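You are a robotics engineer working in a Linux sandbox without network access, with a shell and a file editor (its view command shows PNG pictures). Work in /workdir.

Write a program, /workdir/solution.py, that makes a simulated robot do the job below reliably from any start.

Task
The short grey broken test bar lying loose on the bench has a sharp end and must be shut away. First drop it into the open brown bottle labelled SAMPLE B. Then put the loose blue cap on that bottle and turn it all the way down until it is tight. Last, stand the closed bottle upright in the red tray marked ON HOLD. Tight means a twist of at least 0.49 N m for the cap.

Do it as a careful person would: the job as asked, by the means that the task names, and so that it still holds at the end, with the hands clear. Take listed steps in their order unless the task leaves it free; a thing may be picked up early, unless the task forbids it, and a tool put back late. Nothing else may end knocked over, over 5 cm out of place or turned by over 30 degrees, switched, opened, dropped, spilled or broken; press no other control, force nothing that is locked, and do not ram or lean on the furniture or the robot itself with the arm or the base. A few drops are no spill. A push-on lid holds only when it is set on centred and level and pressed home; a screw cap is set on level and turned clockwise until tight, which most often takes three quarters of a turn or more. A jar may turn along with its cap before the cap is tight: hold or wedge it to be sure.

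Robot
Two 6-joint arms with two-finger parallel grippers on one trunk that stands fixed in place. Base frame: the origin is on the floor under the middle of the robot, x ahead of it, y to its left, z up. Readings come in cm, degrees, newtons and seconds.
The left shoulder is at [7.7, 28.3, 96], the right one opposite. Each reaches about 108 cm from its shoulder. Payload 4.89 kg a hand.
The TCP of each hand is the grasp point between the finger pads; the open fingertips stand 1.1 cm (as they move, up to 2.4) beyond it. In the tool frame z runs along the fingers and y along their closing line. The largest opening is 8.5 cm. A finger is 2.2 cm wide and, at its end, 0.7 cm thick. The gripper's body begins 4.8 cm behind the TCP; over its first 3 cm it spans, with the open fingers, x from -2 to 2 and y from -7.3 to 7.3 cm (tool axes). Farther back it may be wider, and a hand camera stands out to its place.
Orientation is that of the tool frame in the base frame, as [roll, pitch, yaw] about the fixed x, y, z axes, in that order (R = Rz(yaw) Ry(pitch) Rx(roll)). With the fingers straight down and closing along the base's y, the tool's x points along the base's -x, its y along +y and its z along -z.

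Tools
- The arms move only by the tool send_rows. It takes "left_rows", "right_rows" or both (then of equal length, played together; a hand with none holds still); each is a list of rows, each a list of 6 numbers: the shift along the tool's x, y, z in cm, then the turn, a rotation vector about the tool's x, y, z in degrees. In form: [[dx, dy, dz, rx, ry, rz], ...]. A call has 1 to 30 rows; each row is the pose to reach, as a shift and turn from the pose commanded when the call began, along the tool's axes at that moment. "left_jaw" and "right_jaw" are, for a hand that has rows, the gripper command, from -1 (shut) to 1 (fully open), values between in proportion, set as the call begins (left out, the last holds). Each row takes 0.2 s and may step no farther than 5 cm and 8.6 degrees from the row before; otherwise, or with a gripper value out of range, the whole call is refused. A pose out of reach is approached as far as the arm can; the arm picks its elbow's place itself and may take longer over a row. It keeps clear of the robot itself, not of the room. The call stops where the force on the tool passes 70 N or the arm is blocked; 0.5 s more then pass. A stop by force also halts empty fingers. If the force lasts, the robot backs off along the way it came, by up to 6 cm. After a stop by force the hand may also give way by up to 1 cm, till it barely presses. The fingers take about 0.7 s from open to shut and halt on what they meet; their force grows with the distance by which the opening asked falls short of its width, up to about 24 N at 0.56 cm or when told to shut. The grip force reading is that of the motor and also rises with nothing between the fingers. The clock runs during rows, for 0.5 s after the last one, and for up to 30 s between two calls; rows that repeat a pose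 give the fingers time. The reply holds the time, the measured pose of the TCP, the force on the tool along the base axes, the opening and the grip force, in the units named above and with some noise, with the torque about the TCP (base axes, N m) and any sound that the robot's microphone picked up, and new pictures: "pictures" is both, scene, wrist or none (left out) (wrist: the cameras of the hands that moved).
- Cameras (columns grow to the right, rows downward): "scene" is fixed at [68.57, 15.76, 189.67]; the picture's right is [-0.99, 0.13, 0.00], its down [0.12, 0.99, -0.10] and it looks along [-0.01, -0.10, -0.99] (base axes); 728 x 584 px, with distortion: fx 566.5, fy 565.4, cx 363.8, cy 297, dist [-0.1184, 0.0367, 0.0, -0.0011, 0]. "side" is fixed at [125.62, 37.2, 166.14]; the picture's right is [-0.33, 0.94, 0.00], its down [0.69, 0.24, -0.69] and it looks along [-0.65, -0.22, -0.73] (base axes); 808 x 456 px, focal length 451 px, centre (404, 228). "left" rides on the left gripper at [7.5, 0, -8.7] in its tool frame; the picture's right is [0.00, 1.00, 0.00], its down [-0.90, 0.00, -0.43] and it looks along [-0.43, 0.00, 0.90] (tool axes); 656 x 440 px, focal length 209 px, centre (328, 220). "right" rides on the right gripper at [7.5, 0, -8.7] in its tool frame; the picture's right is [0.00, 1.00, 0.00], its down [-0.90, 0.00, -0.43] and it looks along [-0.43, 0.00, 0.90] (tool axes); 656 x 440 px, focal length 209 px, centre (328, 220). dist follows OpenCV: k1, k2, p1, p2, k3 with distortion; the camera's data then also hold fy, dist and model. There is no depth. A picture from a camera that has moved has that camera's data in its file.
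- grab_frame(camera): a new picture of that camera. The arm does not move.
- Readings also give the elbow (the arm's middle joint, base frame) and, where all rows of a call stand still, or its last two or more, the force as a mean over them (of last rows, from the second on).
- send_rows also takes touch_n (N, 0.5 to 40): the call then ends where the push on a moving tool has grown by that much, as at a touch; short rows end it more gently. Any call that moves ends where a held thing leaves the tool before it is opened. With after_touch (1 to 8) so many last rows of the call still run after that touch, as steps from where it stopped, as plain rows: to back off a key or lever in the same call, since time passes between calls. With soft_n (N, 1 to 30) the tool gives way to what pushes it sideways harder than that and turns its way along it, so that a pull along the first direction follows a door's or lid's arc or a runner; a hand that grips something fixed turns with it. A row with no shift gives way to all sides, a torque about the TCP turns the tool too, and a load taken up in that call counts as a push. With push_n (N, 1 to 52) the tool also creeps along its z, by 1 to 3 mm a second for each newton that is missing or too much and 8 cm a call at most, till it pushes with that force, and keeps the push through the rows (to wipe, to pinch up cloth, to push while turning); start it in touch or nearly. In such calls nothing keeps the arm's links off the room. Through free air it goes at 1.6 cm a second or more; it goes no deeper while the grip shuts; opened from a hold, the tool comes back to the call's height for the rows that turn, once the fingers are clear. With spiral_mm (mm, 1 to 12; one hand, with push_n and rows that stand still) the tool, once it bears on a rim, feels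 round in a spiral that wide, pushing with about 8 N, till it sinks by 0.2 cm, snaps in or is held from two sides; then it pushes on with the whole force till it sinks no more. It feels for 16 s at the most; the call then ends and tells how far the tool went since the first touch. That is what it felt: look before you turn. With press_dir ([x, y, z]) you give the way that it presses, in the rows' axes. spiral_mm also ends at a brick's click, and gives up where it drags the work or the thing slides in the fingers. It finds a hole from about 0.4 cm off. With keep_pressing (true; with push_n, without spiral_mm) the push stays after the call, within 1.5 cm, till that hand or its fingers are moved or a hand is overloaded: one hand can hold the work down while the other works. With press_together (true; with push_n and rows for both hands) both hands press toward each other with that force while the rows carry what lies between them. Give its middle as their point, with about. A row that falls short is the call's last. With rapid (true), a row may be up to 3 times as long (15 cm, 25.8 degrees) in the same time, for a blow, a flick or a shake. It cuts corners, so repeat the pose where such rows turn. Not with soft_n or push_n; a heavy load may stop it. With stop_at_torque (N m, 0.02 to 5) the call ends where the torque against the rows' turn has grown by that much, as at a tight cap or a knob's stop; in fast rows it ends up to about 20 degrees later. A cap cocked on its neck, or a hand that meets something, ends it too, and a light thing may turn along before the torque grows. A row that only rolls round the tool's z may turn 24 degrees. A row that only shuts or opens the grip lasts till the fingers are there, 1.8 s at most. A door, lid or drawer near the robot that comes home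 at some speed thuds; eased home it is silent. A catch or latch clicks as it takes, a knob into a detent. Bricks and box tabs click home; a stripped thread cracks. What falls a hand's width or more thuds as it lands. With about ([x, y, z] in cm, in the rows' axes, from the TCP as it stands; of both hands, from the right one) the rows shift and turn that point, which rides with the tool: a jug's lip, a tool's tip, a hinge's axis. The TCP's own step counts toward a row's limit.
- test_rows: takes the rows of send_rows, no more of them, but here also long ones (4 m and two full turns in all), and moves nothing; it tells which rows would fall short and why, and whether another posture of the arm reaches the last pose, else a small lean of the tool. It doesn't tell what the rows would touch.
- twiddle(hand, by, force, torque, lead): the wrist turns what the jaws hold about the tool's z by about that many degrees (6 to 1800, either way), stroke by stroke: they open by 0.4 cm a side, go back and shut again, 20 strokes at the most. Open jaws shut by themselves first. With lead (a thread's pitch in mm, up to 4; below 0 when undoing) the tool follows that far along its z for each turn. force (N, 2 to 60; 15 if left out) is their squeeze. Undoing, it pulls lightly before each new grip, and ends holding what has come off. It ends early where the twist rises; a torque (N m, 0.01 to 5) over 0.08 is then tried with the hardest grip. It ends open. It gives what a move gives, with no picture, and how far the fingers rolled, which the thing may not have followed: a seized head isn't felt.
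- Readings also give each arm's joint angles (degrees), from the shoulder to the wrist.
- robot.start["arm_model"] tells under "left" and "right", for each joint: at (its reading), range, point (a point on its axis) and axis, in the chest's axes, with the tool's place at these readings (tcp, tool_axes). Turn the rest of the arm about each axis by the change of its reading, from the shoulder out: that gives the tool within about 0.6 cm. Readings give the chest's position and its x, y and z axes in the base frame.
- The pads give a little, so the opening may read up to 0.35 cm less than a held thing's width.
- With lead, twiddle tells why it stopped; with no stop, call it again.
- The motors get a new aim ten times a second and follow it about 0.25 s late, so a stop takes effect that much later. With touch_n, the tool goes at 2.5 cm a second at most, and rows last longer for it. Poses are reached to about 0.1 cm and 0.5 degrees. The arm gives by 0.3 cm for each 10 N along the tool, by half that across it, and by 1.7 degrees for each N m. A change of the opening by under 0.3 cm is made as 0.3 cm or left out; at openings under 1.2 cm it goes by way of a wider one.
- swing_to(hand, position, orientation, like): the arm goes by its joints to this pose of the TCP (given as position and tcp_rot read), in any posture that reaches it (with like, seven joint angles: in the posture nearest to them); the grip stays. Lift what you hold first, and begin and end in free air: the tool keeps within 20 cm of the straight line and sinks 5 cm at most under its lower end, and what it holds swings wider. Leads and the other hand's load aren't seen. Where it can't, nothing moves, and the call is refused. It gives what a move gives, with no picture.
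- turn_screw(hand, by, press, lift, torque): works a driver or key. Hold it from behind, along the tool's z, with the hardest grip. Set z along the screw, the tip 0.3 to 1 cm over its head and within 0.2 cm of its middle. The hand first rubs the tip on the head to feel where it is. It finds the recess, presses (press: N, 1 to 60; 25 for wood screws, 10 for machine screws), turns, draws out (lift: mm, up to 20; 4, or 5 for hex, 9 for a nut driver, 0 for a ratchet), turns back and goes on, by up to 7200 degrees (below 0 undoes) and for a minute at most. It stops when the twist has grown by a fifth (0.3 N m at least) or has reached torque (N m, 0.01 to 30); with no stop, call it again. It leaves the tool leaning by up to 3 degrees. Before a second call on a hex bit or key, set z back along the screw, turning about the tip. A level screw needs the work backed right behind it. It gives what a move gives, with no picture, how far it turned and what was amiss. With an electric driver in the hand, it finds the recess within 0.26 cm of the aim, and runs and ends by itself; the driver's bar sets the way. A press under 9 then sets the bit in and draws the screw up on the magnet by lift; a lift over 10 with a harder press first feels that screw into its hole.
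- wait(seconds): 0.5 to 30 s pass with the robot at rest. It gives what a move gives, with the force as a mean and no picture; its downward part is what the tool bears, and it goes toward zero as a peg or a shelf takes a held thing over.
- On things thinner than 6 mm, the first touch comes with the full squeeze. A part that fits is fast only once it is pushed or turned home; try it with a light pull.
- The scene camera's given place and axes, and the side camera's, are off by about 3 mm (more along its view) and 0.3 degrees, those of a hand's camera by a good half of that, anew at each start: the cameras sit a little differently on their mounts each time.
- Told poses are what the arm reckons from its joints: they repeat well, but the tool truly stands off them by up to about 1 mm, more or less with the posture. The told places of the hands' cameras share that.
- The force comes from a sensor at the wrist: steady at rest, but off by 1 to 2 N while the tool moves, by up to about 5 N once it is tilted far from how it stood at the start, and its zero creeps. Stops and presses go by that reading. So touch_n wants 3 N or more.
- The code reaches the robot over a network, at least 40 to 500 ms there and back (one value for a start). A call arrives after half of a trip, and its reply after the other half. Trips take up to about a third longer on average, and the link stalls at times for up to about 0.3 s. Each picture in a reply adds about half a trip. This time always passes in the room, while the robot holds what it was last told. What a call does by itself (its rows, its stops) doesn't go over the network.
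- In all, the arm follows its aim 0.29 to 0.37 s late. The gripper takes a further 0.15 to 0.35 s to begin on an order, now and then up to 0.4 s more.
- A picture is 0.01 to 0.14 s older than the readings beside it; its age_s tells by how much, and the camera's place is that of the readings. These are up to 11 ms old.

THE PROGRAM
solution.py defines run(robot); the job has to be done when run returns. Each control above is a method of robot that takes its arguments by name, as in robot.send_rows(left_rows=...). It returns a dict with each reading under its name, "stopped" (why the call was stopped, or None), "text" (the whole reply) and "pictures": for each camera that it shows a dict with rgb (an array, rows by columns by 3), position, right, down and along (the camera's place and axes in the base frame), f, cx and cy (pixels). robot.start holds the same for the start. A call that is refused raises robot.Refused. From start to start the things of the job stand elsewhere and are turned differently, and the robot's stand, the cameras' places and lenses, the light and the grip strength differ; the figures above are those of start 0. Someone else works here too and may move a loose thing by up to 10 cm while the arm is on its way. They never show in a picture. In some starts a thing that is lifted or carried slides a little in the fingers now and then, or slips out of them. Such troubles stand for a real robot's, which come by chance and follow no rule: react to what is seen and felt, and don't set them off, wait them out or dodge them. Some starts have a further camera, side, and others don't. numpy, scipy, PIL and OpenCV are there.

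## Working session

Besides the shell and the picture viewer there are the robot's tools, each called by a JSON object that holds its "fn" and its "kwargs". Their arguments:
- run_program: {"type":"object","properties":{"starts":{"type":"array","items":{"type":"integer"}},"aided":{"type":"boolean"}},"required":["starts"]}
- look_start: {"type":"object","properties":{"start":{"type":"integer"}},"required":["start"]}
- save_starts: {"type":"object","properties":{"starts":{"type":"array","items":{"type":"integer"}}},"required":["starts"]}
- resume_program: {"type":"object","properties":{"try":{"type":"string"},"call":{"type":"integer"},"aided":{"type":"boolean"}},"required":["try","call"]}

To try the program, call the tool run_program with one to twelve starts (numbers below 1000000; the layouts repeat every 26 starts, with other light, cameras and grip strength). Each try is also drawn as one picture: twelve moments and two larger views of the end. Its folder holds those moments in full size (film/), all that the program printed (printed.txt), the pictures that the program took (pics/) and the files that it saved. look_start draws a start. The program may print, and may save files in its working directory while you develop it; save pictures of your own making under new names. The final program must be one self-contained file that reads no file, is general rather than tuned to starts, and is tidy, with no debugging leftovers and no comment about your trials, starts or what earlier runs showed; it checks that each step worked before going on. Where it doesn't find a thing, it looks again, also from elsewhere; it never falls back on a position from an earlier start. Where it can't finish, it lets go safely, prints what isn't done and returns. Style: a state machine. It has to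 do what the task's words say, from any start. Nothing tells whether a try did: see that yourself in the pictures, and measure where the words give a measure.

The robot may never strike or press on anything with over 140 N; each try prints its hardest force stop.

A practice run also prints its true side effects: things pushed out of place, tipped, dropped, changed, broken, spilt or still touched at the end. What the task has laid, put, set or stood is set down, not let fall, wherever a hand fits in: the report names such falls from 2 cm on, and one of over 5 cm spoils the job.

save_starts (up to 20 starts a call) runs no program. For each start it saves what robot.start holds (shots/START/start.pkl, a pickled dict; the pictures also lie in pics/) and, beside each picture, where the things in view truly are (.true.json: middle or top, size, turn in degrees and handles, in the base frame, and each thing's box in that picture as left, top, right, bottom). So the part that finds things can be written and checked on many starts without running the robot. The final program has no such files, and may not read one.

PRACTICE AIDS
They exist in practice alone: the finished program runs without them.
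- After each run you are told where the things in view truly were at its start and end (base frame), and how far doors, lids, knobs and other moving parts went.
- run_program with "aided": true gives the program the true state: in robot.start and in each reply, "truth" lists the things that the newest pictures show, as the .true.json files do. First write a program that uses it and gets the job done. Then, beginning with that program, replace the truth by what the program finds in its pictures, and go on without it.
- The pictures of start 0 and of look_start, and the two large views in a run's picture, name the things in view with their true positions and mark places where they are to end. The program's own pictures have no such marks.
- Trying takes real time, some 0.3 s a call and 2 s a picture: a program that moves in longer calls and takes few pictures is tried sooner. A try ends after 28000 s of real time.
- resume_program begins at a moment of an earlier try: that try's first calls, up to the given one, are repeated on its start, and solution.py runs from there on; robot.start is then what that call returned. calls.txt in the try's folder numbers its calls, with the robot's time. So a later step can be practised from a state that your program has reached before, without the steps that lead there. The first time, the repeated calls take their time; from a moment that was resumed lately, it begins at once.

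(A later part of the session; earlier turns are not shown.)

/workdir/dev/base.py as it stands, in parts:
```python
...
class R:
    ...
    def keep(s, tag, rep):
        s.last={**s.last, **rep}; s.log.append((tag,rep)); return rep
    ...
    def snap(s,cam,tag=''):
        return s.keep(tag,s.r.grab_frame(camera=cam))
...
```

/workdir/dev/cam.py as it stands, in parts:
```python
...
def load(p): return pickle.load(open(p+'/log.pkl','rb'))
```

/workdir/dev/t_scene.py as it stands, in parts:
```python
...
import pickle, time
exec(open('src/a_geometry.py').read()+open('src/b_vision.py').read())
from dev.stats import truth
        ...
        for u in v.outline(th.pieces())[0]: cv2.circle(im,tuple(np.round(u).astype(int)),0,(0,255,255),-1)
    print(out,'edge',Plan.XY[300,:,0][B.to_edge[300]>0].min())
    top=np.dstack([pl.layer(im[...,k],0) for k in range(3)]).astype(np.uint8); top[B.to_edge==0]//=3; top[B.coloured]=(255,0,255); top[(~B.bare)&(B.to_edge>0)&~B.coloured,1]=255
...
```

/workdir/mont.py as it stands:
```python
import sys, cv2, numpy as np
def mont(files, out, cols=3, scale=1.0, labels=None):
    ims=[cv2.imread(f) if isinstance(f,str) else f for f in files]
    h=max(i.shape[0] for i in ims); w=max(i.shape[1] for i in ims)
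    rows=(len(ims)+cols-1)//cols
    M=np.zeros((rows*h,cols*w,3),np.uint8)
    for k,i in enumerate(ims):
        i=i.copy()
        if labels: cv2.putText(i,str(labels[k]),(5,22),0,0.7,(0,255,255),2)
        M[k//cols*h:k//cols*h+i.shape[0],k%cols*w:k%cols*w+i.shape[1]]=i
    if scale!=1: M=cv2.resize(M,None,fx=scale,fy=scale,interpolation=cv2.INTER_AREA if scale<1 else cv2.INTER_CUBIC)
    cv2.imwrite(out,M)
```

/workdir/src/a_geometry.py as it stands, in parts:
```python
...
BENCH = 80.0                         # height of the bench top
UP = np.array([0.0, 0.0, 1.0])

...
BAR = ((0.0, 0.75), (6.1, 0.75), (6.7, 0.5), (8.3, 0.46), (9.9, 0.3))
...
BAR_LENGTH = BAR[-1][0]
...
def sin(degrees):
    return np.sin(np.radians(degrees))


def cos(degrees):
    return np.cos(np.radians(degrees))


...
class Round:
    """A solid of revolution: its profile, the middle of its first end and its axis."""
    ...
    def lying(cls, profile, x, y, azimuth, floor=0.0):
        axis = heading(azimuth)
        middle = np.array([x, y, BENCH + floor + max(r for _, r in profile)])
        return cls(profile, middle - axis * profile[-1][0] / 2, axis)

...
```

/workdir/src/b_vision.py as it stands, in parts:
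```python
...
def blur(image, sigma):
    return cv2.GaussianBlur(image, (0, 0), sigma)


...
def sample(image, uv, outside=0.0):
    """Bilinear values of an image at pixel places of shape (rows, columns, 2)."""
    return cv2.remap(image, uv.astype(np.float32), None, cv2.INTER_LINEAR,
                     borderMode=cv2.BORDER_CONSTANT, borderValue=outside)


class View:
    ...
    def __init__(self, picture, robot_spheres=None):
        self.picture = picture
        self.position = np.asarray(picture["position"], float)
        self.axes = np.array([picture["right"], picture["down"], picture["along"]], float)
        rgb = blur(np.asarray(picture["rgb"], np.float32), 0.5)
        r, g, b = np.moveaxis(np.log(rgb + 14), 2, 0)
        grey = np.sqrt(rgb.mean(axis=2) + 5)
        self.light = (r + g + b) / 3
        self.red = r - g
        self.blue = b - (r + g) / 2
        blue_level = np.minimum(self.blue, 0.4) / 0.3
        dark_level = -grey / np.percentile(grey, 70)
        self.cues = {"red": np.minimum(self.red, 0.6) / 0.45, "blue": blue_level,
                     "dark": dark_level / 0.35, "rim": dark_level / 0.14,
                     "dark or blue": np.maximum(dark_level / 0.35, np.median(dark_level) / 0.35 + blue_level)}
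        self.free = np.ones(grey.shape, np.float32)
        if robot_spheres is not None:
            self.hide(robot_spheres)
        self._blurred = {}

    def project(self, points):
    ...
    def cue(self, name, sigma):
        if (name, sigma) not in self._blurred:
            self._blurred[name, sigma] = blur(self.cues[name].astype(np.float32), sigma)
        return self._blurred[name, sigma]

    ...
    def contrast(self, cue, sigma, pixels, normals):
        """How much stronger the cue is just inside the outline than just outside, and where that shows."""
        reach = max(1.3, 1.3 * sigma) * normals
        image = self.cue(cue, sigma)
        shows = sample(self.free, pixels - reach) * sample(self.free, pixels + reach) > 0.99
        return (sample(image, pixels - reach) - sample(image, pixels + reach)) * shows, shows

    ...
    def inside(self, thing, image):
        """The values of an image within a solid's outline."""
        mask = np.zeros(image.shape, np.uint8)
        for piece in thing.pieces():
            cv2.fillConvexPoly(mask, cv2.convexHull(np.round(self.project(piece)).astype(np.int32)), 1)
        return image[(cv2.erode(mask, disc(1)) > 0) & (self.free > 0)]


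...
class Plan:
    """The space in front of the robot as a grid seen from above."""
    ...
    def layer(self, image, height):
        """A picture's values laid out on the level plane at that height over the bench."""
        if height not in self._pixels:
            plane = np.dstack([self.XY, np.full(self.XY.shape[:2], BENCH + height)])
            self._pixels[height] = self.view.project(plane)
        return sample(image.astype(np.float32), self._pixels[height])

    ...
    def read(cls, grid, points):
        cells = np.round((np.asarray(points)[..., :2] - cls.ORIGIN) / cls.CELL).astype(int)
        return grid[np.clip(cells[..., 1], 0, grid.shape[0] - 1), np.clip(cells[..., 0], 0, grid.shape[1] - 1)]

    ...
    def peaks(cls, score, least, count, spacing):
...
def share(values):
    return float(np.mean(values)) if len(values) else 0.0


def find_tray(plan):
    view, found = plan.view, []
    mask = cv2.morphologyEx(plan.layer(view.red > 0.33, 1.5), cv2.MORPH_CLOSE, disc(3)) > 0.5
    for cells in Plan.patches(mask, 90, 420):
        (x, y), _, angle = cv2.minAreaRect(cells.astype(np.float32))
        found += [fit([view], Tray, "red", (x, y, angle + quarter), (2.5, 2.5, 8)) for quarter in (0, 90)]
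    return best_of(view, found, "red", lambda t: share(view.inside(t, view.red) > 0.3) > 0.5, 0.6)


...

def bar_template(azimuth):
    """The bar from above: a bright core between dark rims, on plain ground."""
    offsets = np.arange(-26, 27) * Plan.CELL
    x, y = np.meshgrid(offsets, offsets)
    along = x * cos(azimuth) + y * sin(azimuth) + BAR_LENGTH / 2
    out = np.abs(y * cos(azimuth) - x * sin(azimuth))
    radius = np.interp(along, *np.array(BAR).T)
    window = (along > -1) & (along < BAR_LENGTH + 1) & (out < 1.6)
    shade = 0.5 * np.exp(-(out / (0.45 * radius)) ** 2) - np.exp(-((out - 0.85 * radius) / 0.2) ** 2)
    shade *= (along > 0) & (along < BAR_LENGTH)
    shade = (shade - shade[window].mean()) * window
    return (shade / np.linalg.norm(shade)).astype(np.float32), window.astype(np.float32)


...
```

```bash
cd /workdir; for r in 005 006; do echo == $r; cat runs/${r}_start0/solution.py | sed -n 36,200p; cat runs/${r}_start0/printed.txt | cut -c1-220 | head -60; done
```

```text
== 005
    rep=r.snap('scene'); 
    for t in rep['truth']:
        if t['name'] in('pulled bar half','lab bottle','cap'): print('   T',t['name'],t['centre'],t['yaw'],t['tilt'],t['foot_top_z'])
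def extra(rep): print('\n'.join(l for l in rep['text'].split('\n') if not l.startswith(('left_','right_','chest','clock'))))
def run(robot):
    r=R(robot)
    try:
        b=np.array([68.3,13.1,80])
        cp=np.array([77,-5,80])
        r.move('right',cp+[0,0,20],tool(30,0),jaw=0.6)
        r.move('right',cp+[0,0,20],tool(30,0,-150))
        r.move('right',cp+[0,0,2.8],tool(30,0,-150),pictures='wrist',tag='c')
        r.jaw('right',0)
        r.move('right',cp+[0,0,19],pictures='wrist',tag='cheld')
        r.move('right',b+[0,0,19],tool(30,0,-160),pictures='both',tag='cover'); tr(r)
        if r.last['right_gripper_width']<4: return
        rep=r.move('right',b+[0,0,12],tool(30,0,-160),pictures='both',tag='cdown',touch_n=5,step=0.3); tr(r); extra(rep)
        for k in range(11):
            rep=r.keep('turn',robot.send_rows(right_rows=[[0,0,0,0,0,6*(i+1)] for i in range(5)],push_n=8,stop_at_torque=0.6))
            r.show('right','turn'); print(rep['left_moment'])
            extra(rep)
            if rep['stopped']: break
        tr(r)
        r.snap('left','l'); r.snap('side','s')
    finally:
        r.save()
 right t 52.8 [77.0, -5.08, 99.93] [179.9, 0.1, -150.0] F [0.7, -0.3, -0.8] M [0.03, 0.11, -0.01] w 6.83 0.1 q [17.8, 44.4, 0.0, 48.9, 93.3, 89.9, -12.2] None
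 right t 58.1 [76.98, -4.95, 100.05] [179.8, 0.0, 0.0] F [-0.1, 0.2, -0.6] M [-0.03, -0.01, -0.01] w 6.83 0.0 q [18.0, 44.6, 0.0, 48.3, 92.8, 90.2, -162.0] None
c right t 60.3 [76.98, -5.0, 82.77] [179.8, 0.0, -0.1] F [0.9, -0.1, -1.0] M [0.01, 0.14, 0.01] w 6.79 0.1 q [17.9, 51.1, 0.0, 62.6, 113.6, 90.2, -162.0] None
jaw right t 62.7 [76.98, -5.0, 82.79] [179.8, 0.0, -0.1] F [1.0, 0.2, -0.7] M [-0.02, 0.15, 0.01] w 4.69 24.0 q [17.9, 51.0, 0.0, 62.6, 113.6, 90.2, -162.0] None
cheld right t 64.9 [76.98, -5.09, 98.98] [179.8, 0.1, -0.1] F [1.1, 0.3, -0.3] M [-0.03, 0.16, -0.02] w 4.69 23.6 q [17.9, 44.6, 0.0, 49.8, 94.4, 90.2, -162.0] None
cover right t 67.3 [68.29, 13.11, 99.06] [-179.9, -0.2, 10.1] F [0.2, -0.6, -0.6] M [0.09, 0.02, -0.01] w 4.69 23.0 q [32.2, 50.5, 0.0, 39.3, 89.9, 90.0, -157.9] None
   T pulled bar half [68.4, 13.1, 85.5] -20.0 180 [80.5, 90.4]
   T lab bottle [68.3, 13.2, 86.8] -1.0 0 [80.0, 93.6]
   T cap [68.3, 13.1, 97.6] 105.0 0 [96.3, 98.9]
cdown right t 71.8 [68.29, 13.1, 94.77] [180.0, -0.1, 10.1] F [0.6, 0.5, -0.1] M [-0.01, 0.06, 0.0] w 4.69 23.6 q [32.2, 51.0, 0.0, 44.6, 95.7, 90.0, -157.9] stopped in row 18 (right hand): the force on the tool changed 
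   T pulled bar half [68.4, 13.1, 85.5] -20.0 180 [80.5, 90.4]
   T lab bottle [68.3, 13.1, 86.8] -1.0 0 [80.0, 93.6]
   T cap [68.3, 13.1, 93.3] 105.0 0 [92.0, 94.7]
right joints allow a turn about the tool's z of: [330.0, -10.0]
stopped in row 18 (right hand): the force on the tool changed by as much as was asked; the commanded pose now lies on the row's line, as far along as the tool got
turn right t 74.0 [68.29, 13.1, 94.73] [179.9, -0.2, -19.8] F [0.7, 0.3, 6.5] M [-0.13, 0.14, 0.04] w 4.69 23.0 q [32.3, 51.1, 0.0, 44.4, 95.6, 90.2, -127.9] None
[-0.36, -0.15, -0.44]
right joints allow a turn about the tool's z of: [300.0, -40.0]
turn right t 75.7 [68.25, 13.08, 94.7] [-180.0, -0.1, -49.6] F [1.5, 1.0, 5.5] M [-0.37, 0.21, -0.02] w 4.69 23.4 q [32.2, 51.0, 0.0, 44.6, 95.7, 90.1, -98.2] None
[-0.14, -0.56, -0.38]
right joints allow a turn about the tool's z of: [270.0, -70.0]
turn right t 77.5 [68.26, 13.09, 94.66] [179.9, -0.1, -79.8] F [0.1, 1.0, 6.4] M [-0.08, 0.1, 0.01] w 4.69 23.4 q [32.2, 51.2, 0.0, 44.4, 95.4, 90.0, -68.0] None
[-0.46, -0.17, -0.46]
right joints allow a turn about the tool's z of: [240.0, -100.0]
turn right t 79.3 [68.26, 13.1, 94.65] [179.9, 0.0, -109.8] F [-2.8, -0.8, 7.0] M [-0.05, 0.02, 0.04] w 4.69 23.3 q [32.2, 51.1, 0.0, 44.6, 95.6, 89.9, -38.1] None
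[-0.36, -0.33, -0.45]
right joints allow a turn about the tool's z of: [210.0, -130.0]
turn right t 81.1 [68.27, 13.11, 94.62] [179.9, 0.0, -140.0] F [-2.9, -0.4, 6.5] M [-0.08, 0.1, 0.04] w 4.69 23.3 q [32.2, 51.1, 0.0, 44.5, 95.6, 89.9, -7.8] None
[-0.37, -0.25, -0.46]
right joints allow a turn about the tool's z of: [180.0, -160.0]
turn right t 82.8 [68.27, 13.12, 94.58] [179.9, -0.1, -169.8] F [-3.3, -0.8, 8.8] M [-0.08, 0.12, 0.04] w 4.69 22.9 q [32.2, 51.2, 0.0, 44.5, 95.6, 89.9, 22.0] None
[-0.37, -0.23, -0.45]
right joints allow a turn about the tool's z of: [150.0, -190.0]
turn right t 84.6 [68.28, 13.14, 94.55] [180.0, 0.0, 160.0] F [-2.7, -0.5, 6.4] M [-0.07, 0.14, 0.04] w 4.69 23.3 q [32.2, 51.2, 0.0, 44.5, 95.6, 90.0, 52.2] None
[-0.37, -0.23, -0.45]
right joints allow a turn about the tool's z of: [120.0, -220.0]
turn right t 86.3 [68.27, 13.14, 94.49] [-180.0, 0.1, 130.2] F [0.1, 0.4, 6.1] M [-0.14, 0.2, 0.03] w 4.69 23.2 q [32.3, 51.2, 0.0, 44.6, 95.7, 90.1, 82.1] None
[-0.34, -0.27, -0.45]
right joints allow a turn about the tool's z of: [90.0, -250.0]
turn right t 88.1 [68.3, 13.14, 94.46] [-180.0, 0.0, 100.2] F [-2.0, 0.2, 6.5] M [-0.05, 0.14, 0.04] w 4.69 23.2 q [32.2, 51.2, 0.0, 44.6, 95.7, 89.9, 112.0] None
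[-0.3, -0.27, -0.47]
right joints allow a turn about the tool's z of: [60.0, -280.0]
turn right t 89.8 [68.28, 13.16, 94.44] [180.0, 0.0, 70.3] F [0.2, -1.0, 8.2] M [-0.01, 0.23, 0.03] w 4.69 23.3 q [32.2, 51.2, 0.0, 44.7, 95.9, 90.0, 141.9] None
[-0.3, -0.35, -0.38]
right joints allow a turn about the tool's z of: [30.0, -310.0]
turn right t 91.6 [68.29, 13.15, 94.4] [-180.0, 0.0, 40.2] F [0.1, -0.6, 6.4] M [-0.06, 0.22, 0.03] w 4.69 23.4 q [32.2, 51.2, 0.0, 44.7, 95.9, 90.0, 172.0] None
[-0.32, -0.25, -0.42]
right joints allow a turn about the tool's z of: [0.0, -340.0]
   T pulled bar half [68.4, 13.1, 85.4] -20.0 180 [80.5, 90.4]
   T lab bottle [68.3, 13.1, 86.8] -1.0 0 [80.0, 93.6]
   T cap [68.3, 13.1, 93.0] 135.0 0 [91.7, 94.3]
== 006
    rep=r.snap('scene'); 
    for t in rep['truth']:
        if t['name'] in('pulled bar half','lab bottle','cap'): print('   T',t['name'],t['centre'],t['yaw'],t['tilt'],t['foot_top_z'])
def extra(rep): print(*[l for l in rep['text'].split('\n') if not l.startswith(('left_','right_','chest','clock','right joints'))],end=' ')
def run(robot):
    r=R(robot)
    try:
      for st in range(3):
        r.jaw('right',5.6)
        r.keep('back',robot.send_rows(right_rows=[[0,0,0,0,0,-20*(i+1)] for i in range(16)]))
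        r.jaw('right',0)
        for k in range(16):
            rep=r.keep('turn',robot.send_rows(right_rows=[[0,0,0,0,0,4*(i+1)] for i in range(5)],push_n=8,stop_at_torque=0.6))
            print(rep['right_position'],rep['right_joint angles'][6],rep['right_contact_force'],rep['right_moment'],rep['left_moment'][2],rep['right_gripper_width'],end=' '); extra(rep); print()
            if rep['stopped'] or rep['right_moment'][2]>0.6: break
        tr(r)
        if rep['stopped'] or rep['right_moment'][2]>0.6: break
      rep=r.keep('w',robot.wait(seconds=1)); r.show('right'); 
      r.snap('left','l'); r.snap('side','s')
    finally:
        r.save()
jaw right t 94.3 [68.31, 13.14, 94.45] [179.9, -0.1, 40.1] F [0.4, 0.2, -0.7] M [-0.03, 0.06, -0.01] w 5.6 0.0 q [32.3, 51.1, 0.0, 44.9, 96.1, 90.0, 172.1] None
jaw right t 100.4 [68.31, 13.12, 94.02] [-179.9, -0.2, 0.1] F [1.0, -0.1, -1.4] M [0.0, 0.06, -0.03] w 4.58 23.6 q [32.2, 51.1, 0.0, 45.4, 96.7, 90.0, -147.9] None
[68.31, 13.12, 94.0] -127.9 [-0.6, -0.8, 8.2] [-0.07, 0.16, 0.04] -0.45 4.58  
[68.3, 13.11, 93.97] -107.8 [-0.8, -0.7, 7.9] [-0.12, 0.16, 0.04] -0.44 4.58  
[68.3, 13.11, 93.95] -87.8 [-0.7, -1.1, 7.9] [-0.03, 0.2, 0.05] -0.58 4.58  
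[68.27, 13.09, 93.94] -68.2 [-0.1, -1.2, 7.9] [-0.08, 0.25, 0.24] -0.71 4.58  
[68.34, 13.05, 93.9] -48.5 [1.5, -3.1, 8.4] [-0.04, 0.39, 0.38] -0.76 4.58  
[68.36, 13.09, 93.85] -29.6 [-0.2, -0.7, 8.0] [-0.12, 0.12, 0.95] -1.31 4.65  
   T lab bottle [68.4, 13.1, 86.8] -12.0 0 [80.0, 93.6]
   T cap [68.4, 13.1, 92.9] 17.0 0 [91.6, 94.2]
 right t 114.0 [68.36, 13.09, 93.85] [-179.9, 0.1, -118.3] F [-0.4, -0.8, 8.0] M [-0.09, 0.11, 0.94] w 4.65 22.9 q [32.2, 51.3, 0.0, 45.4, 96.8, 90.0, -29.5] None
```

```bash
cd /workdir; python3 -c "
from dev.cam import *
L=load('runs/004_start0')
for tag,rep in L:
    if 'truth' in rep and rep.get('pictures') and tag=='' :
        last=rep
for t in last['truth']: print(t)
print([k for k in L[5][1]])
print({k:(v if k!='rgb' else v.shape) for k,v in last['pictures'][list(last['pictures'])[0]].items()})
"; tail -5 runs/006_start0/calls.txt | cut -c1-200
head -35 solution.py > /tmp/h.py
cat dev/base.py > solution.py
cat >> solution.py <<'EOF'
def tr(r):
    rep=r.snap('scene'); 
    for t in rep['truth']:
        if t['name'] in('lab bottle','cap'): print('   T',t['name'],t['centre'],t['yaw'],t['tilt'],t['foot_top_z'],end='')
    print()
def extra(rep): print(*[l for l in rep['text'].split('\n') if not l.startswith(('left_','right_','chest','clock','right joints'))],end=' ')
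def run(robot):
    r=R(robot)
    for k in range(14):
        rep=r.keep('turn',robot.send_rows(right_rows=[[0,0,0,0,0,3*(i+1)] for i in range(4)],push_n=8))
        print(rep['right_position'],rep['right_joint angles'][6],rep['right_contact_force'],rep['right_moment'],rep['left_moment'][2],rep['right_gripper_width'],end=' '); extra(rep); tr(r)
EOF
```

```text
{'name': 'pulled bar half', 'centre': [68.5, 13.2, 85.4], 'size': [1.5, 1.5, 9.9], 'yaw': 13.0, 'tilt': 180, 'foot_top_z': [80.5, 90.4]}
{'name': 'lab bottle', 'centre': [68.3, 13.1, 86.8], 'size': [7.0, 7.0, 13.6], 'yaw': -2.0, 'tilt': 0, 'foot_top_z': [80.0, 93.6]}
{'name': 'red hold tray', 'centre': [93.3, 13.9, 81.5], 'size': [16.0, 14.0, 3.0], 'yaw': -5.0, 'tilt': 0, 'foot_top_z': [80.0, 83.0]}
{'name': 'cap', 'centre': [79.0, -2.8, 82.4], 'size': [4.7, 4.7, 2.6], 'yaw': 139.0, 'tilt': 90, 'foot_top_z': [79.7, 85.0]}
{'name': 'third gauging bench drawer', 'centre': [77.0, 39.0, 66.5], 'handles': [[58.8, 39.0, 70.5]], 'moves': 'slides', 'axis': [-1.0, 0.0, 0.0], 'now': 0.0, 'shut_open': [0.0, 38.0]}
{'name': 'inspection card', 'centre': [98.0, -3.0, 80.0], 'size': [10.0, 14.0, 0.1], 'yaw': -94.0, 'tilt': 0, 'foot_top_z': [80.0, 80.1]}
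{'name': 'green accepted tray', 'centre': [95.0, 38.0, 81.5], 'size': [16.0, 14.0, 3.0], 'yaw': -89.0, 'tilt': 0, 'foot_top_z': [80.0, 83.0]}
{'name': 'fourth gauging bench top drawer', 'centre': [77.0, -23.0, 66.5], 'handles': [[58.8, -23.0, 70.5]], 'moves': 'slides', 'axis': [-1.0, 0.0, 0.0], 'now': 0.0, 'shut_open': [0.0, 38.0]}
['stopped', 'text', 'clock', 'left_position', 'left_tcp_rot', 'left_contact_force', 'left_moment', 'left_gripper_width', 'left_gripper_force', 'left_joint angles', 'left_elbow', 'right_position', 'right_tcp_rot', 'right_contact_force', 'right_moment', 'right_gripper_width', 'right_gripper_force', 'right_joint angles', 'right_elbow', "left joints allow a turn about the tool's z of", 'chest position', 'chest axes', 'truth', 'pictures']
{'position': array([ 68.57,  15.76, 189.67]), 'right': array([-0.9921,  0.1253,  0.    ]), 'down': array([ 0.1247,  0.9871, -0.1002]), 'along': array([-0.0126, -0.0994, -0.995 ]), 'f': 566.5, 'cx': 363.8, 'cy': 297.0, 'fy': 565.4, 'dist': array([-0.1184,  0.0367,  0.    , -0.0011,  0.    ]), 'model': 'radial', 'age_s': 0.05, 'rgb': (584, 728, 3)}
54 112.2 s send_rows
55 112.3 s grab_frame
56 114.0 s wait
57 114.2 s grab_frame
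58 114.4 s grab_frame
```

{"fn": "resume_program", "kwargs": {"try": "runs/006_start0", "call": 56, "aided": true}}

```text
start 0: the program ran to its end; ended at 139 s after 28 calls; force stops 0; side effects: lab bottle is still touched; lab bottle/cap is still touched; picture: runs/008_start0/film.png
truly, at the start (base frame, cm): pulled bar half middle [75.0, 22.1, 80.8], turned 90.0 degrees; lab bottle middle [68.3, 13.1, 86.8], turned -1.0 degrees; red hold tray middle [93.3, 13.9, 81.5], turned -5.0 degrees
truly, at the end (base frame, cm): lab bottle middle [68.4, 13.0, 86.8], turned -14.0 degrees; red hold tray middle [93.3, 13.9, 81.5], turned -5.0 degrees; cap middle [68.4, 13.0, 92.9], turned 15.0 degrees; third gauging bench drawer middle [77.0, 39.0, 66.5], slid to 0.0 (shut 0.0, open 38.0); inspection card middle [98.0, -3.0, 80.0], turned -94.0 degrees; green accepted tray middle [95.0, 38.0, 81.5], turned -89.0 degrees; fourth gauging bench top drawer middle [77.0, -23.0, 66.5], slid to 0.0 (shut 0.0, open 38.0)
truly, parts that move: third gauging bench drawer slides from 0 (shut) to 380 (open) mm: 0 at the start, 0 to 0 on the way, 0 at the end; fourth gauging bench top drawer slides from 0 (shut) to 380 (open) mm: 0 at the start, 0 to 0 on the way, 0 at the end
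68.34, 13.1, 93.77] -17.0 [2.8, 0.0, 6.0] [-0.08, 0.01, 0.79] -1.23 4.69     T lab bottle [68.4, 13.1, 86.8] -13.0 0 [80.0, 93.6]   T cap [68.4, 13.1, 92.9] 16.0 0 [91.6, 94.2]
[68.38, 13.08, 93.68] -5.0 [0.5, 0.1, 6.5] [-0.01, 0.08, 0.66] -1.07 4.65     T lab bottle [68.4, 13.1, 86.8] -13.0 0 [80.0, 93.6]   T cap [68.4, 13.1, 92.9] 17.0 0 [91.6, 94.2]
[68.39, 13.1, 93.6] 6.1 [2.5, -1.3, 7.6] [-0.06, -0.01, 1.02] -1.44 4.65     T lab bottle [68.4, 13.1, 86.8] -13.0 0 [80.0, 93.6]   T cap [68.4, 13.1, 92.9] 16.0 0 [91.6, 94.2]
[68.39, 13.06, 93.49] 19.1 [2.8, -1.2, 6.0] [0.01, 0.08, 0.67] -1.15 4.69     T lab bottle [68.4, 13.1, 86.8] -13.0 0 [80.0, 93.6]   T cap [68.4, 13.1, 92.9] 17.0 0 [91.6, 94.2]
[68.26, 13.07, 93.42] 30.8 [-0.4, -0.9, 6.1] [-0.05, -0.06, 0.79] -1.21 4.65     T lab bottle [68.4, 13.1, 86.8] -13.0 0 [80.0, 93.6]   T cap [68.4, 13.1, 92.9] 16.0 0 [91.6, 94.2]
[68.3, 13.04, 93.28] 42.9 [0.6, -1.1, 6.5] [-0.01, 0.12, 0.79] -1.25 4.69     T lab bottle [68.4, 13.1, 86.8] -13.0 0 [80.0, 93.6]   T cap [68.4, 13.1, 92.9] 16.0 0 [91.6, 94.2]
[68.34, 13.06, 93.16] 54.8 [1.9, -1.2, 6.1] [-0.06, 0.06, 0.78] -1.25 4.65     T lab bottle [68.4, 13.1, 86.8] -13.0 0 [80.0, 93.6]   T cap [68.4, 13.1, 92.9] 16.0 0 [91.6, 94.2]
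[68.37, 13.03, 93.09] 66.6 [2.7, -0.3, 7.0] [-0.11, 0.2, 0.83] -1.33 4.58     T lab bottle [68.4, 13.1, 86.8] -13.0 0 [80.0, 93.6]   T cap [68.4, 13.1, 92.9] 16.0 0 [91.6, 94.2]
[68.3, 13.14, 92.99] 78.6 [-0.4, -0.9, 6.0] [-0.23, -0.01, 0.68] -1.16 4.69     T lab bottle [68.4, 13.1, 86.8] -13.0 0 [80.0, 93.6]   T cap [68.4, 13.1, 92.9] 16.0 0 [91.6, 94.2]
[68.34, 13.14, 92.93] 90.8 [0.2, -0.4, 6.0] [-0.07, 0.17, 0.63] -1.1 4.55     T lab bottle [68.4, 13.1, 86.8] -13.0 0 [80.0, 93.6]   T cap [68.4, 13.1, 92.9] 16.0 0 [91.6, 94.2]
[68.25, 13.27, 92.86] 102.9 [2.1, 3.8, 8.0] [-0.09, 0.33, 0.83] -1.22 4.69     T lab bottle [68.4, 13.0, 86.8] -14.0 0 [80.0, 93.6]   T cap [68.4, 13.0, 92.9] 16.0 0 [91.6, 94.2]
[68.38, 13.03, 92.81] 114.8 [1.6, -1.7, 8.2] [-0.08, 0.12, 0.59] -0.98 4.65     T lab bottle [68.4, 13.1, 86.8] -13.0 0 [80.0, 93.6]   T cap [68.4, 13.1, 92.9] 16.0 0 [91.6, 94.2]
[68.35, 13.12, 92.74] 126.2 [2.0, 0.6, 7.7] [0.01, 0.28, 1.03] -1.53 4.58     T lab bottle [68.4, 13.0, 86.8] -14.0 0 [80.0, 93.6]   T cap [68.4, 13.0, 92.9] 15.0 0 [91.6, 94.2]
[68.38, 13.18, 92.66] 138.8 [0.7, 1.4, 7.5] [-0.01, 0.09, 0.62] -1.01 4.69     T lab bottle [68.4, 13.0, 86.8] -14.0 0 [80.0, 93.6]   T cap [68.4, 13.0, 92.9] 15.0 0 [91.6, 94.2]
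```

```bash
cd /workdir; python3 -c "
from dev.cam import *
from mont import mont
L=load('runs/004_start0')
ims=[];lab=[]
for tag,rep in L:
    if tag in('pre','held','over','in','out','h1'):
        ims.append(rep['pictures']['left']['rgb'][...,::-1].copy()); lab.append(tag)
mont(ims,'v/a.png',2,1,lab)
"
```

```text
(no output)
```

View /workdir/v/a.png

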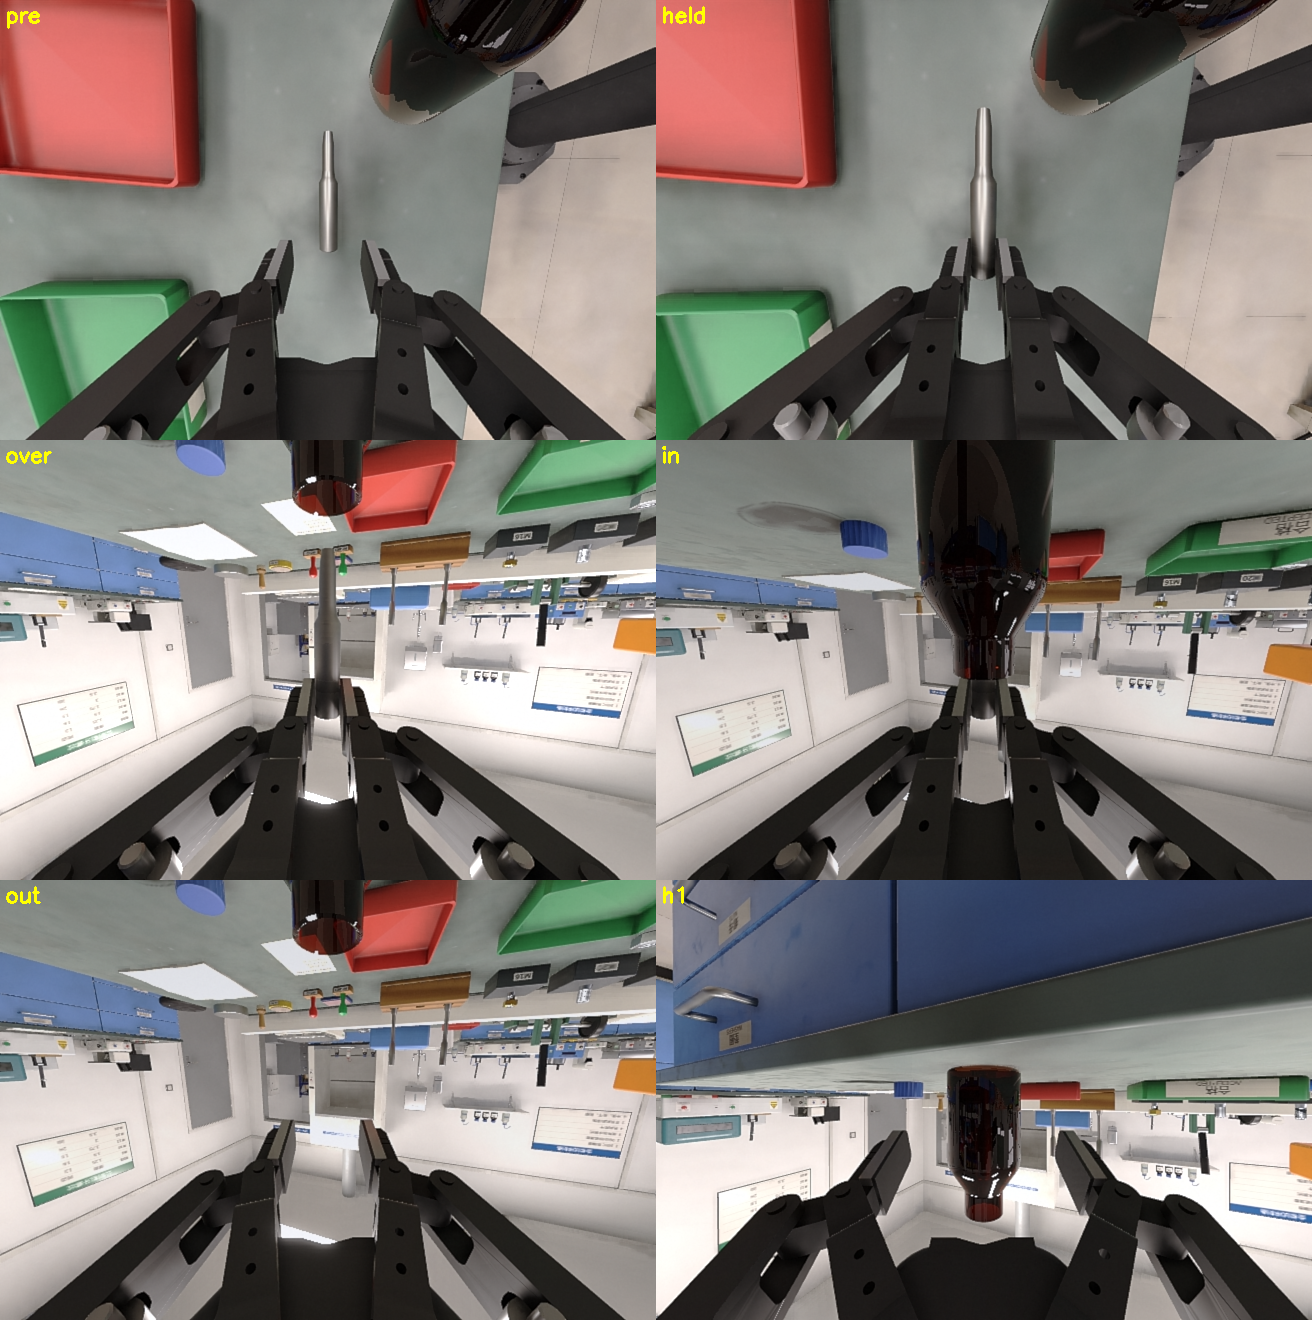

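```bash
cd /workdir; python3 - <<'EOF'
s=open('src/b_vision.py').read()
a=s.index('def bar_template')
s=s[:a]+'''def bar_shading(along, out):
    """The look of the lying bar, a bright core between dark rims, and the ground that counts with it."""
    radius = np.interp(along, *np.array(BAR).T)
    ground = (along > -1) & (along < BAR_LENGTH + 1) & (np.abs(out) < 1.6)
    shade = 0.5 * np.exp(-(out / (0.45 * radius)) ** 2) - np.exp(-((np.abs(out) - 0.85 * radius) / 0.2) ** 2)
    shade *= (along > 0) & (along < BAR_LENGTH)
    shade = (shade - shade[ground].mean()) * ground
    return (shade / np.linalg.norm(shade)).astype(np.float32), ground.astype(np.float32)


def match_bar(view, near, azimuth, reach, swing):
    """The lying bar that best explains the shading near a place, and how well it does (up to 1)."""
    along, out = (a.ravel() for a in np.meshgrid(np.linspace(-0.9, BAR_LENGTH + 0.9, 40), np.linspace(-1.5, 1.5, 21)))
    shade, _ = bar_shading(along, out)
    best, spans = np.array([near[0], near[1], azimuth]), np.array([reach, reach, swing], float)
    grid = np.array(list(itertools.product(np.linspace(-1, 1, 9), np.linspace(-1, 1, 9), np.linspace(-1, 1, 5))))
    for _ in range(4):
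        trials = best + grid * spans
        middles = np.c_[trials[:, :2], np.full(len(trials), BENCH + BAR[0][1])]
        axes = np.c_[cos(trials[:, 2]), sin(trials[:, 2]), np.zeros(len(trials))]
        sides = np.cross(axes, middles - view.position)
        sides /= np.linalg.norm(sides, axis=1, keepdims=True)
        pixels = view.project(middles[:, None] + axes[:, None] * (along - BAR_LENGTH / 2)[:, None]
                              + sides[:, None] * out[:, None])
        shows = sample(view.free, pixels) > 0.99
        values = sample(view.cue("grey", 0.6), pixels)
        values = (values - (values * shows).sum(axis=1, keepdims=True) / (shows.sum(axis=1, keepdims=True) + 1e-6)) * shows
        scores = values @ shade / np.sqrt((values ** 2).sum(axis=1) + 0.05 * len(shade))
        best, spans = trials[scores.argmax()], spans * 0.4
    return float(scores.max()), Round.lying(BAR, *best)


def find_bar(plan, bench):
    view = plan.view
    light = plan.layer(view.light, BAR[0][1])
    light -= blur(light, 5)
    x, y = np.meshgrid(*[np.arange(-26, 27) * Plan.CELL] * 2)
    azimuths, matches = range(0, 360, 6), []
    for azimuth in azimuths:
        shade, ground = bar_shading(x * cos(azimuth) + y * sin(azimuth) + BAR_LENGTH / 2,
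                                    y * cos(azimuth) - x * sin(azimuth))
        energy = cv2.filter2D(light * light, -1, ground)
        matches.append(cv2.filter2D(light, -1, shade) / np.sqrt(np.abs(energy) + 0.5))
    matches = np.array(matches)
    usable = (bench.to_edge > 0.5) & (plan.layer(view.free, 0) > 0.99) & (Plan.XY[..., 0] < FARTHEST)
    found = []
    for cell in Plan.peaks(matches.max(axis=0) * usable, 0.35, 4, 6):
        azimuth = azimuths[matches[:, cell[0], cell[1]].argmax()]
        found += [match_bar(view, Plan.XY[cell], azimuth + half, 1.2, 6) for half in (0, 180)]
    found = [(score, bar) for score, bar in found if score > 0.3 and is_grey(view, bar, bench.colour)]
    DEBUG.append(sorted([round(s,2) for s,_ in found])[::-1])
    return max(found, key=lambda pair: pair[0])[1] if found else None


DEBUG = []


def is_grey(view, bar, colour):
    red, blue = view.inside(bar, view.red), view.inside(bar, view.blue)
    return share((np.abs(red - colour[1]) < 0.2) & (np.abs(blue - colour[2]) < 0.15)) > 0.7
'''
s=s.replace('''        self.cues = {"red": np.minimum(self.red, 0.6) / 0.45, "blue": blue_level,
                     "dark": dark_level / 0.35, "rim": dark_level / 0.14,''','''        self.scarlet = r - g - np.maximum(g - b, 0)
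        self.cues = {"red": np.minimum(self.scarlet, 0.5) / 0.35, "blue": blue_level,
                     "dark": dark_level / 0.35, "grey": -dark_level / 0.14,''')
s=s.replace('''        return (sample(image, pixels - reach) - sample(image, pixels + reach)) * shows, shows''','''        steps = (sample(image, pixels - reach) - sample(image, pixels + reach)) * shows
        return np.abs(steps) if cue == "grey" else steps, shows''')
s=s.replace('plan.layer(view.red > 0.33, 1.5)','plan.layer(view.scarlet > 0.25, 1.5)').replace('view.inside(t, view.red) > 0.3','view.inside(t, view.scarlet) > 0.22')
open('src/b_vision.py','w').write(s)
s=open('src/a_geometry.py').read()
s=s.replace('UP = np.array','FARTHEST = 112.0                     # no hand gets to anything farther ahead\nUP = np.array')
open('src/a_geometry.py','w').write(s)
s=open('dev/t_scene.py').read()
s=s.replace("'rim')","'grey')").replace("print(out,'edge'","print(out,DEBUG[-1],'edge'")
open('dev/t_scene.py','w').write(s)
EOF
python3 dev/t_scene.py scene 0 40
```

```text
0 2.4s | tray -0.3 +0.5 s1.00 a0 | cap -0.4 +0.5 s1.00 up | bot -0.2 +0.6 s1.00 up | bar -0.2 +0.3 s0.98 a-90 [0.75, 0.61, 0.32, 0.3] edge 59.0
1 2.2s | tray +0.6 -0.5 s1.00 a-0 | cap +0.4 -0.5 s1.00 up | bot +0.5 -0.2 s0.94 up | bar +0.5 -0.4 s0.99 a-90 [0.76, 0.6, 0.5] edge 60.5
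2 2.2s | tray +0.4 -0.1 s1.00 a0 | cap +0.4 -0.1 s1.00 up | bot +0.6 -0.1 s0.91 up | bar +0.5 -0.3 s0.95 a-90 [0.73, 0.6, 0.51] edge 60.75
3 2.3s | tray +0.2 +0.0 s1.00 a0 | cap +0.3 +0.0 s1.00 up | bot +0.4 +0.1 s0.98 up | bar +0.3 -0.2 s0.98 a-90 [0.8, 0.62, 0.54] edge 60.5
4 2.3s | tray +0.3 +0.0 s1.00 a0 | cap +0.2 +0.0 s1.00 up | bot +0.3 +0.1 s1.00 up | bar +0.3 +0.0 s0.97 a-90 [0.77, 0.61, 0.51] edge 59.75
5 2.2s | tray +0.4 -0.1 s1.00 a1 | cap +0.3 -0.2 s1.00 up | bot +0.4 -0.1 s1.00 up | bar +0.4 -0.3 s0.96 a-90 [0.74, 0.61, 0.51, 0.37, 0.35, 0.35, 0.34, 0.3] edge 60.25
6 2.2s | tray -0.0 +0.3 s1.00 a0 | cap +0.0 +0.3 s1.00 up | bot +0.2 +0.3 s0.93 up | bar +0.0 +0.2 s0.96 a-90 [0.76, 0.58, 0.51] edge 60.25
7 2.2s | tray -0.8 +0.4 s1.00 a0 | cap -0.8 +0.6 s1.00 up | bot -0.6 +0.6 s0.89 up | bar -0.8 +0.4 s0.98 a-90 [0.77, 0.62, 0.55, 0.3] edge 59.25
8 2.2s | tray -0.3 +0.2 s1.00 a-0 | cap -0.4 +0.2 s1.00 up | bot -0.2 +0.2 s1.00 up | bar -0.3 +0.1 s0.99 a-90 [0.81, 0.62, 0.55, 0.34] edge 59.75
9 2.2s | tray +0.0 +0.9 s1.00 a-0 | cap -0.2 +0.6 s1.00 up | bot -0.1 +0.6 s0.91 up | bar -0.1 +0.9 s0.98 a-90 [0.77, 0.6] edge 60.0
10 2.3s | tray -0.1 +0.1 s1.00 a-0 | cap -0.0 +0.2 s1.00 up | bot +0.2 +0.1 s0.84 up | bar -0.0 -0.1 s0.97 a-90 [0.78, 0.59] edge 60.25
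11 2.4s | tray +0.7 +0.4 s1.00 a0 | cap +0.6 +0.2 s1.00 up | bot +0.6 +0.2 s0.97 up | bar +0.6 +0.3 s1.00 a-90 [0.81, 0.62] edge 65.25
12 2.5s | tray +0.4 -0.2 s1.00 a-0 | cap +0.2 -0.5 s1.00 up | bot +0.4 -0.3 s0.90 up | bar +0.4 -0.4 s0.99 a-90 [0.77, 0.6, 0.52] edge 60.5
13 2.3s | tray -0.2 -0.2 s1.00 a0 | cap -0.3 -0.2 s1.00 up | bot -0.1 -0.3 s0.86 up | bar -0.1 -0.4 s1.00 a-90 [0.79, 0.62, 0.55, 0.33] edge 59.5
14 2.4s | tray -0.0 -0.4 s1.00 a-0 | cap -0.1 -0.6 s1.00 up | bot -0.0 -0.3 s0.99 up | bar -0.0 -0.6 s0.95 a-90 [0.75, 0.59, 0.5] edge 60.0
15 2.4s | tray +0.4 +0.4 s1.00 a-0 | cap +0.2 +0.3 s1.00 up | bot +0.2 +0.4 s1.00 up | bar +0.3 +0.3 s0.97 a-90 [0.69, 0.55, 0.45] edge 60.0
16 2.2s | tray +0.2 +0.0 s1.00 a-0 | cap +0.1 -0.1 s1.00 up | bot +0.2 -0.0 s0.99 up | bar +0.2 -0.1 s1.00 a-90 [0.76, 0.6, 0.51] edge 65.25
17 2.2s | tray -0.3 +0.4 s1.00 a1 | cap -0.4 +0.4 s1.00 up | bot -0.3 +0.4 s1.00 up | bar -0.4 +0.4 s0.94 a-90 [0.72, 0.57] edge 59.5
18 2.2s | tray +0.4 -0.4 s1.00 a0 | cap +0.3 -0.6 s1.00 up | bot +0.4 -0.5 s0.90 up | bar +0.3 -0.6 s0.97 a-90 [0.77, 0.62, 0.51] edge 60.0
19 2.4s | tray +0.3 -0.2 s1.00 a-0 | cap +0.2 -0.1 s1.00 up | bot +0.2 -0.1 s1.00 up | bar +0.2 -0.1 s0.98 a-90 [0.76, 0.59, 0.48] edge 60.25
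20 2.4s | tray -0.6 +0.2 s1.00 a0 | cap -0.6 -0.0 s1.00 up | bot -0.5 +0.2 s1.00 up | bar -0.6 +0.0 s0.97 a-90 [0.82, 0.64] edge 59.5
21 2.5s | tray -0.3 -0.3 s0.98 a0 | cap -0.4 -0.3 s1.00 up | bot -0.4 -0.3 s0.94 up | bar -0.2 -0.3 s0.96 a-90 [0.65, 0.52, 0.34, 0.33] edge 64.5
22 2.2s | tray -0.1 -0.6 s1.00 a0 | cap -0.1 -0.7 s1.00 up | bot -0.1 -0.6 s1.00 up | bar +0.0 -0.9 s0.98 a-90 [0.72, 0.57, 0.47] edge 65.0
23 2.3s | tray +0.9 -0.4 s1.00 a-1 | cap +0.7 -0.4 s1.00 up | bot +0.8 -0.2 s0.97 up | bar +1.0 -0.4 s0.96 a-90 [0.75, 0.6, 0.52] edge 60.75
24 2.2s | tray +0.4 -0.0 s1.00 a0 | cap +0.5 +0.1 s1.00 up | bot +0.6 +0.0 s0.99 up | bar +0.5 -0.1 s0.96 a-90 [0.78, 0.64, 0.55, 0.3] edge 65.75
25 2.3s | tray +0.2 -0.8 s1.00 a-0 | cap +0.2 -0.8 s1.00 up | bot +0.3 -1.0 s1.00 up | bar +0.3 -0.9 s0.97 a-90 [0.8, 0.63, 0.55, 0.31] edge 59.75
26 2.5s | tray -0.3 +0.9 s1.00 a0 | cap -0.3 +1.2 s1.00 up | bot -0.1 +1.1 s0.98 up | bar -0.1 +0.8 s0.98 a-90 [0.76, 0.63, 0.52] edge 59.75
27 2.3s | tray +0.1 -0.6 s1.00 a0 | cap -0.0 -0.7 s1.00 up | bot +0.1 -0.5 s0.95 up | bar +0.0 -0.6 s0.99 a-90 [0.82, 0.63, 0.56, 0.34] edge 60.25
28 2.1s | tray -0.1 -0.2 s1.00 a1 | cap -0.1 -0.2 s1.00 up | bot -0.0 -0.3 s1.00 up | bar -0.0 -0.3 s0.98 a-90 [0.78, 0.59] edge 59.5
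29 2.1s | tray +0.1 -0.7 s1.00 a0 | cap +0.1 -0.6 s1.00 up | bot +0.3 -0.6 s0.93 up | bar +0.2 -0.8 s0.97 a-90 [0.78, 0.63, 0.54] edge 60.25
30 2.3s | tray +0.9 -0.5 s1.00 a0 | cap +0.8 -0.6 s1.00 up | bot +0.7 -0.6 s0.97 up | bar +0.9 -0.6 s1.00 a-90 [0.74, 0.58, 0.5, 0.33] edge 60.25
31 2.1s | tray +0.9 -0.0 s1.00 a0 | cap +0.6 -0.2 s1.00 up | bot +0.7 -0.1 s1.00 up | bar +0.8 +0.1 s0.99 a-90 [0.81, 0.63, 0.54, 0.33] edge 60.75
32 2.2s | tray -0.5 -0.2 s1.00 a0 | cap -0.3 -0.2 s1.00 up | bot -0.4 -0.3 s0.94 up | bar -0.3 -0.4 s0.99 a-90 [0.76, 0.58, 0.49, 0.32] edge 59.75
33 2.2s | tray -0.4 +0.2 s1.00 a0 | cap -0.3 +0.2 s1.00 up | bot -0.3 +0.1 s0.99 up | bar -0.2 +0.4 s0.98 a-90 [0.73, 0.6, 0.5] edge 59.0
34 2.1s | tray -0.4 -0.8 s0.96 a0 | cap -0.4 -0.7 s1.00 up | bot -0.3 -0.8 s0.99 up | bar -0.3 -0.8 s0.99 a-90 [0.76, 0.59, 0.51, 0.32] edge 59.75
35 2.3s | tray -0.4 +0.1 s1.00 a-0 | cap -0.4 +0.2 s1.00 up | bot -0.4 +0.1 s1.00 up | bar -0.2 +0.1 s0.99 a-90 [0.76, 0.59, 0.51, 0.32] edge 59.25
36 2.3s | tray +0.2 +0.1 s1.00 a0 | cap +0.1 +0.0 s1.00 up | bot +0.4 +0.0 s0.90 up | bar +0.2 -0.0 s0.97 a-90 [0.78, 0.64, 0.54] edge 60.25
37 2.3s | tray -1.1 +0.0 s0.98 a0 | cap -1.1 +0.1 s1.00 up | bot -1.1 +0.1 s1.00 up | bar -1.0 -0.0 s0.99 a-90 [0.7, 0.56, 0.41, 0.39] edge 63.75
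38 2.3s | tray -0.2 -0.3 s0.89 a-0 | cap -0.3 -0.4 s1.00 up | bot -0.3 -0.4 s0.99 up | bar -0.2 -0.3 s0.99 a-90 [0.83, 0.64, 0.58, 0.35] edge 59.75
39 2.1s | tray +0.1 +0.1 s1.00 a0 | cap -0.0 -0.1 s1.00 up | bot +0.2 +0.1 s0.94 up | bar +0.1 +0.0 s0.98 a-90 [0.78, 0.62, 0.52] edge 60.0
```

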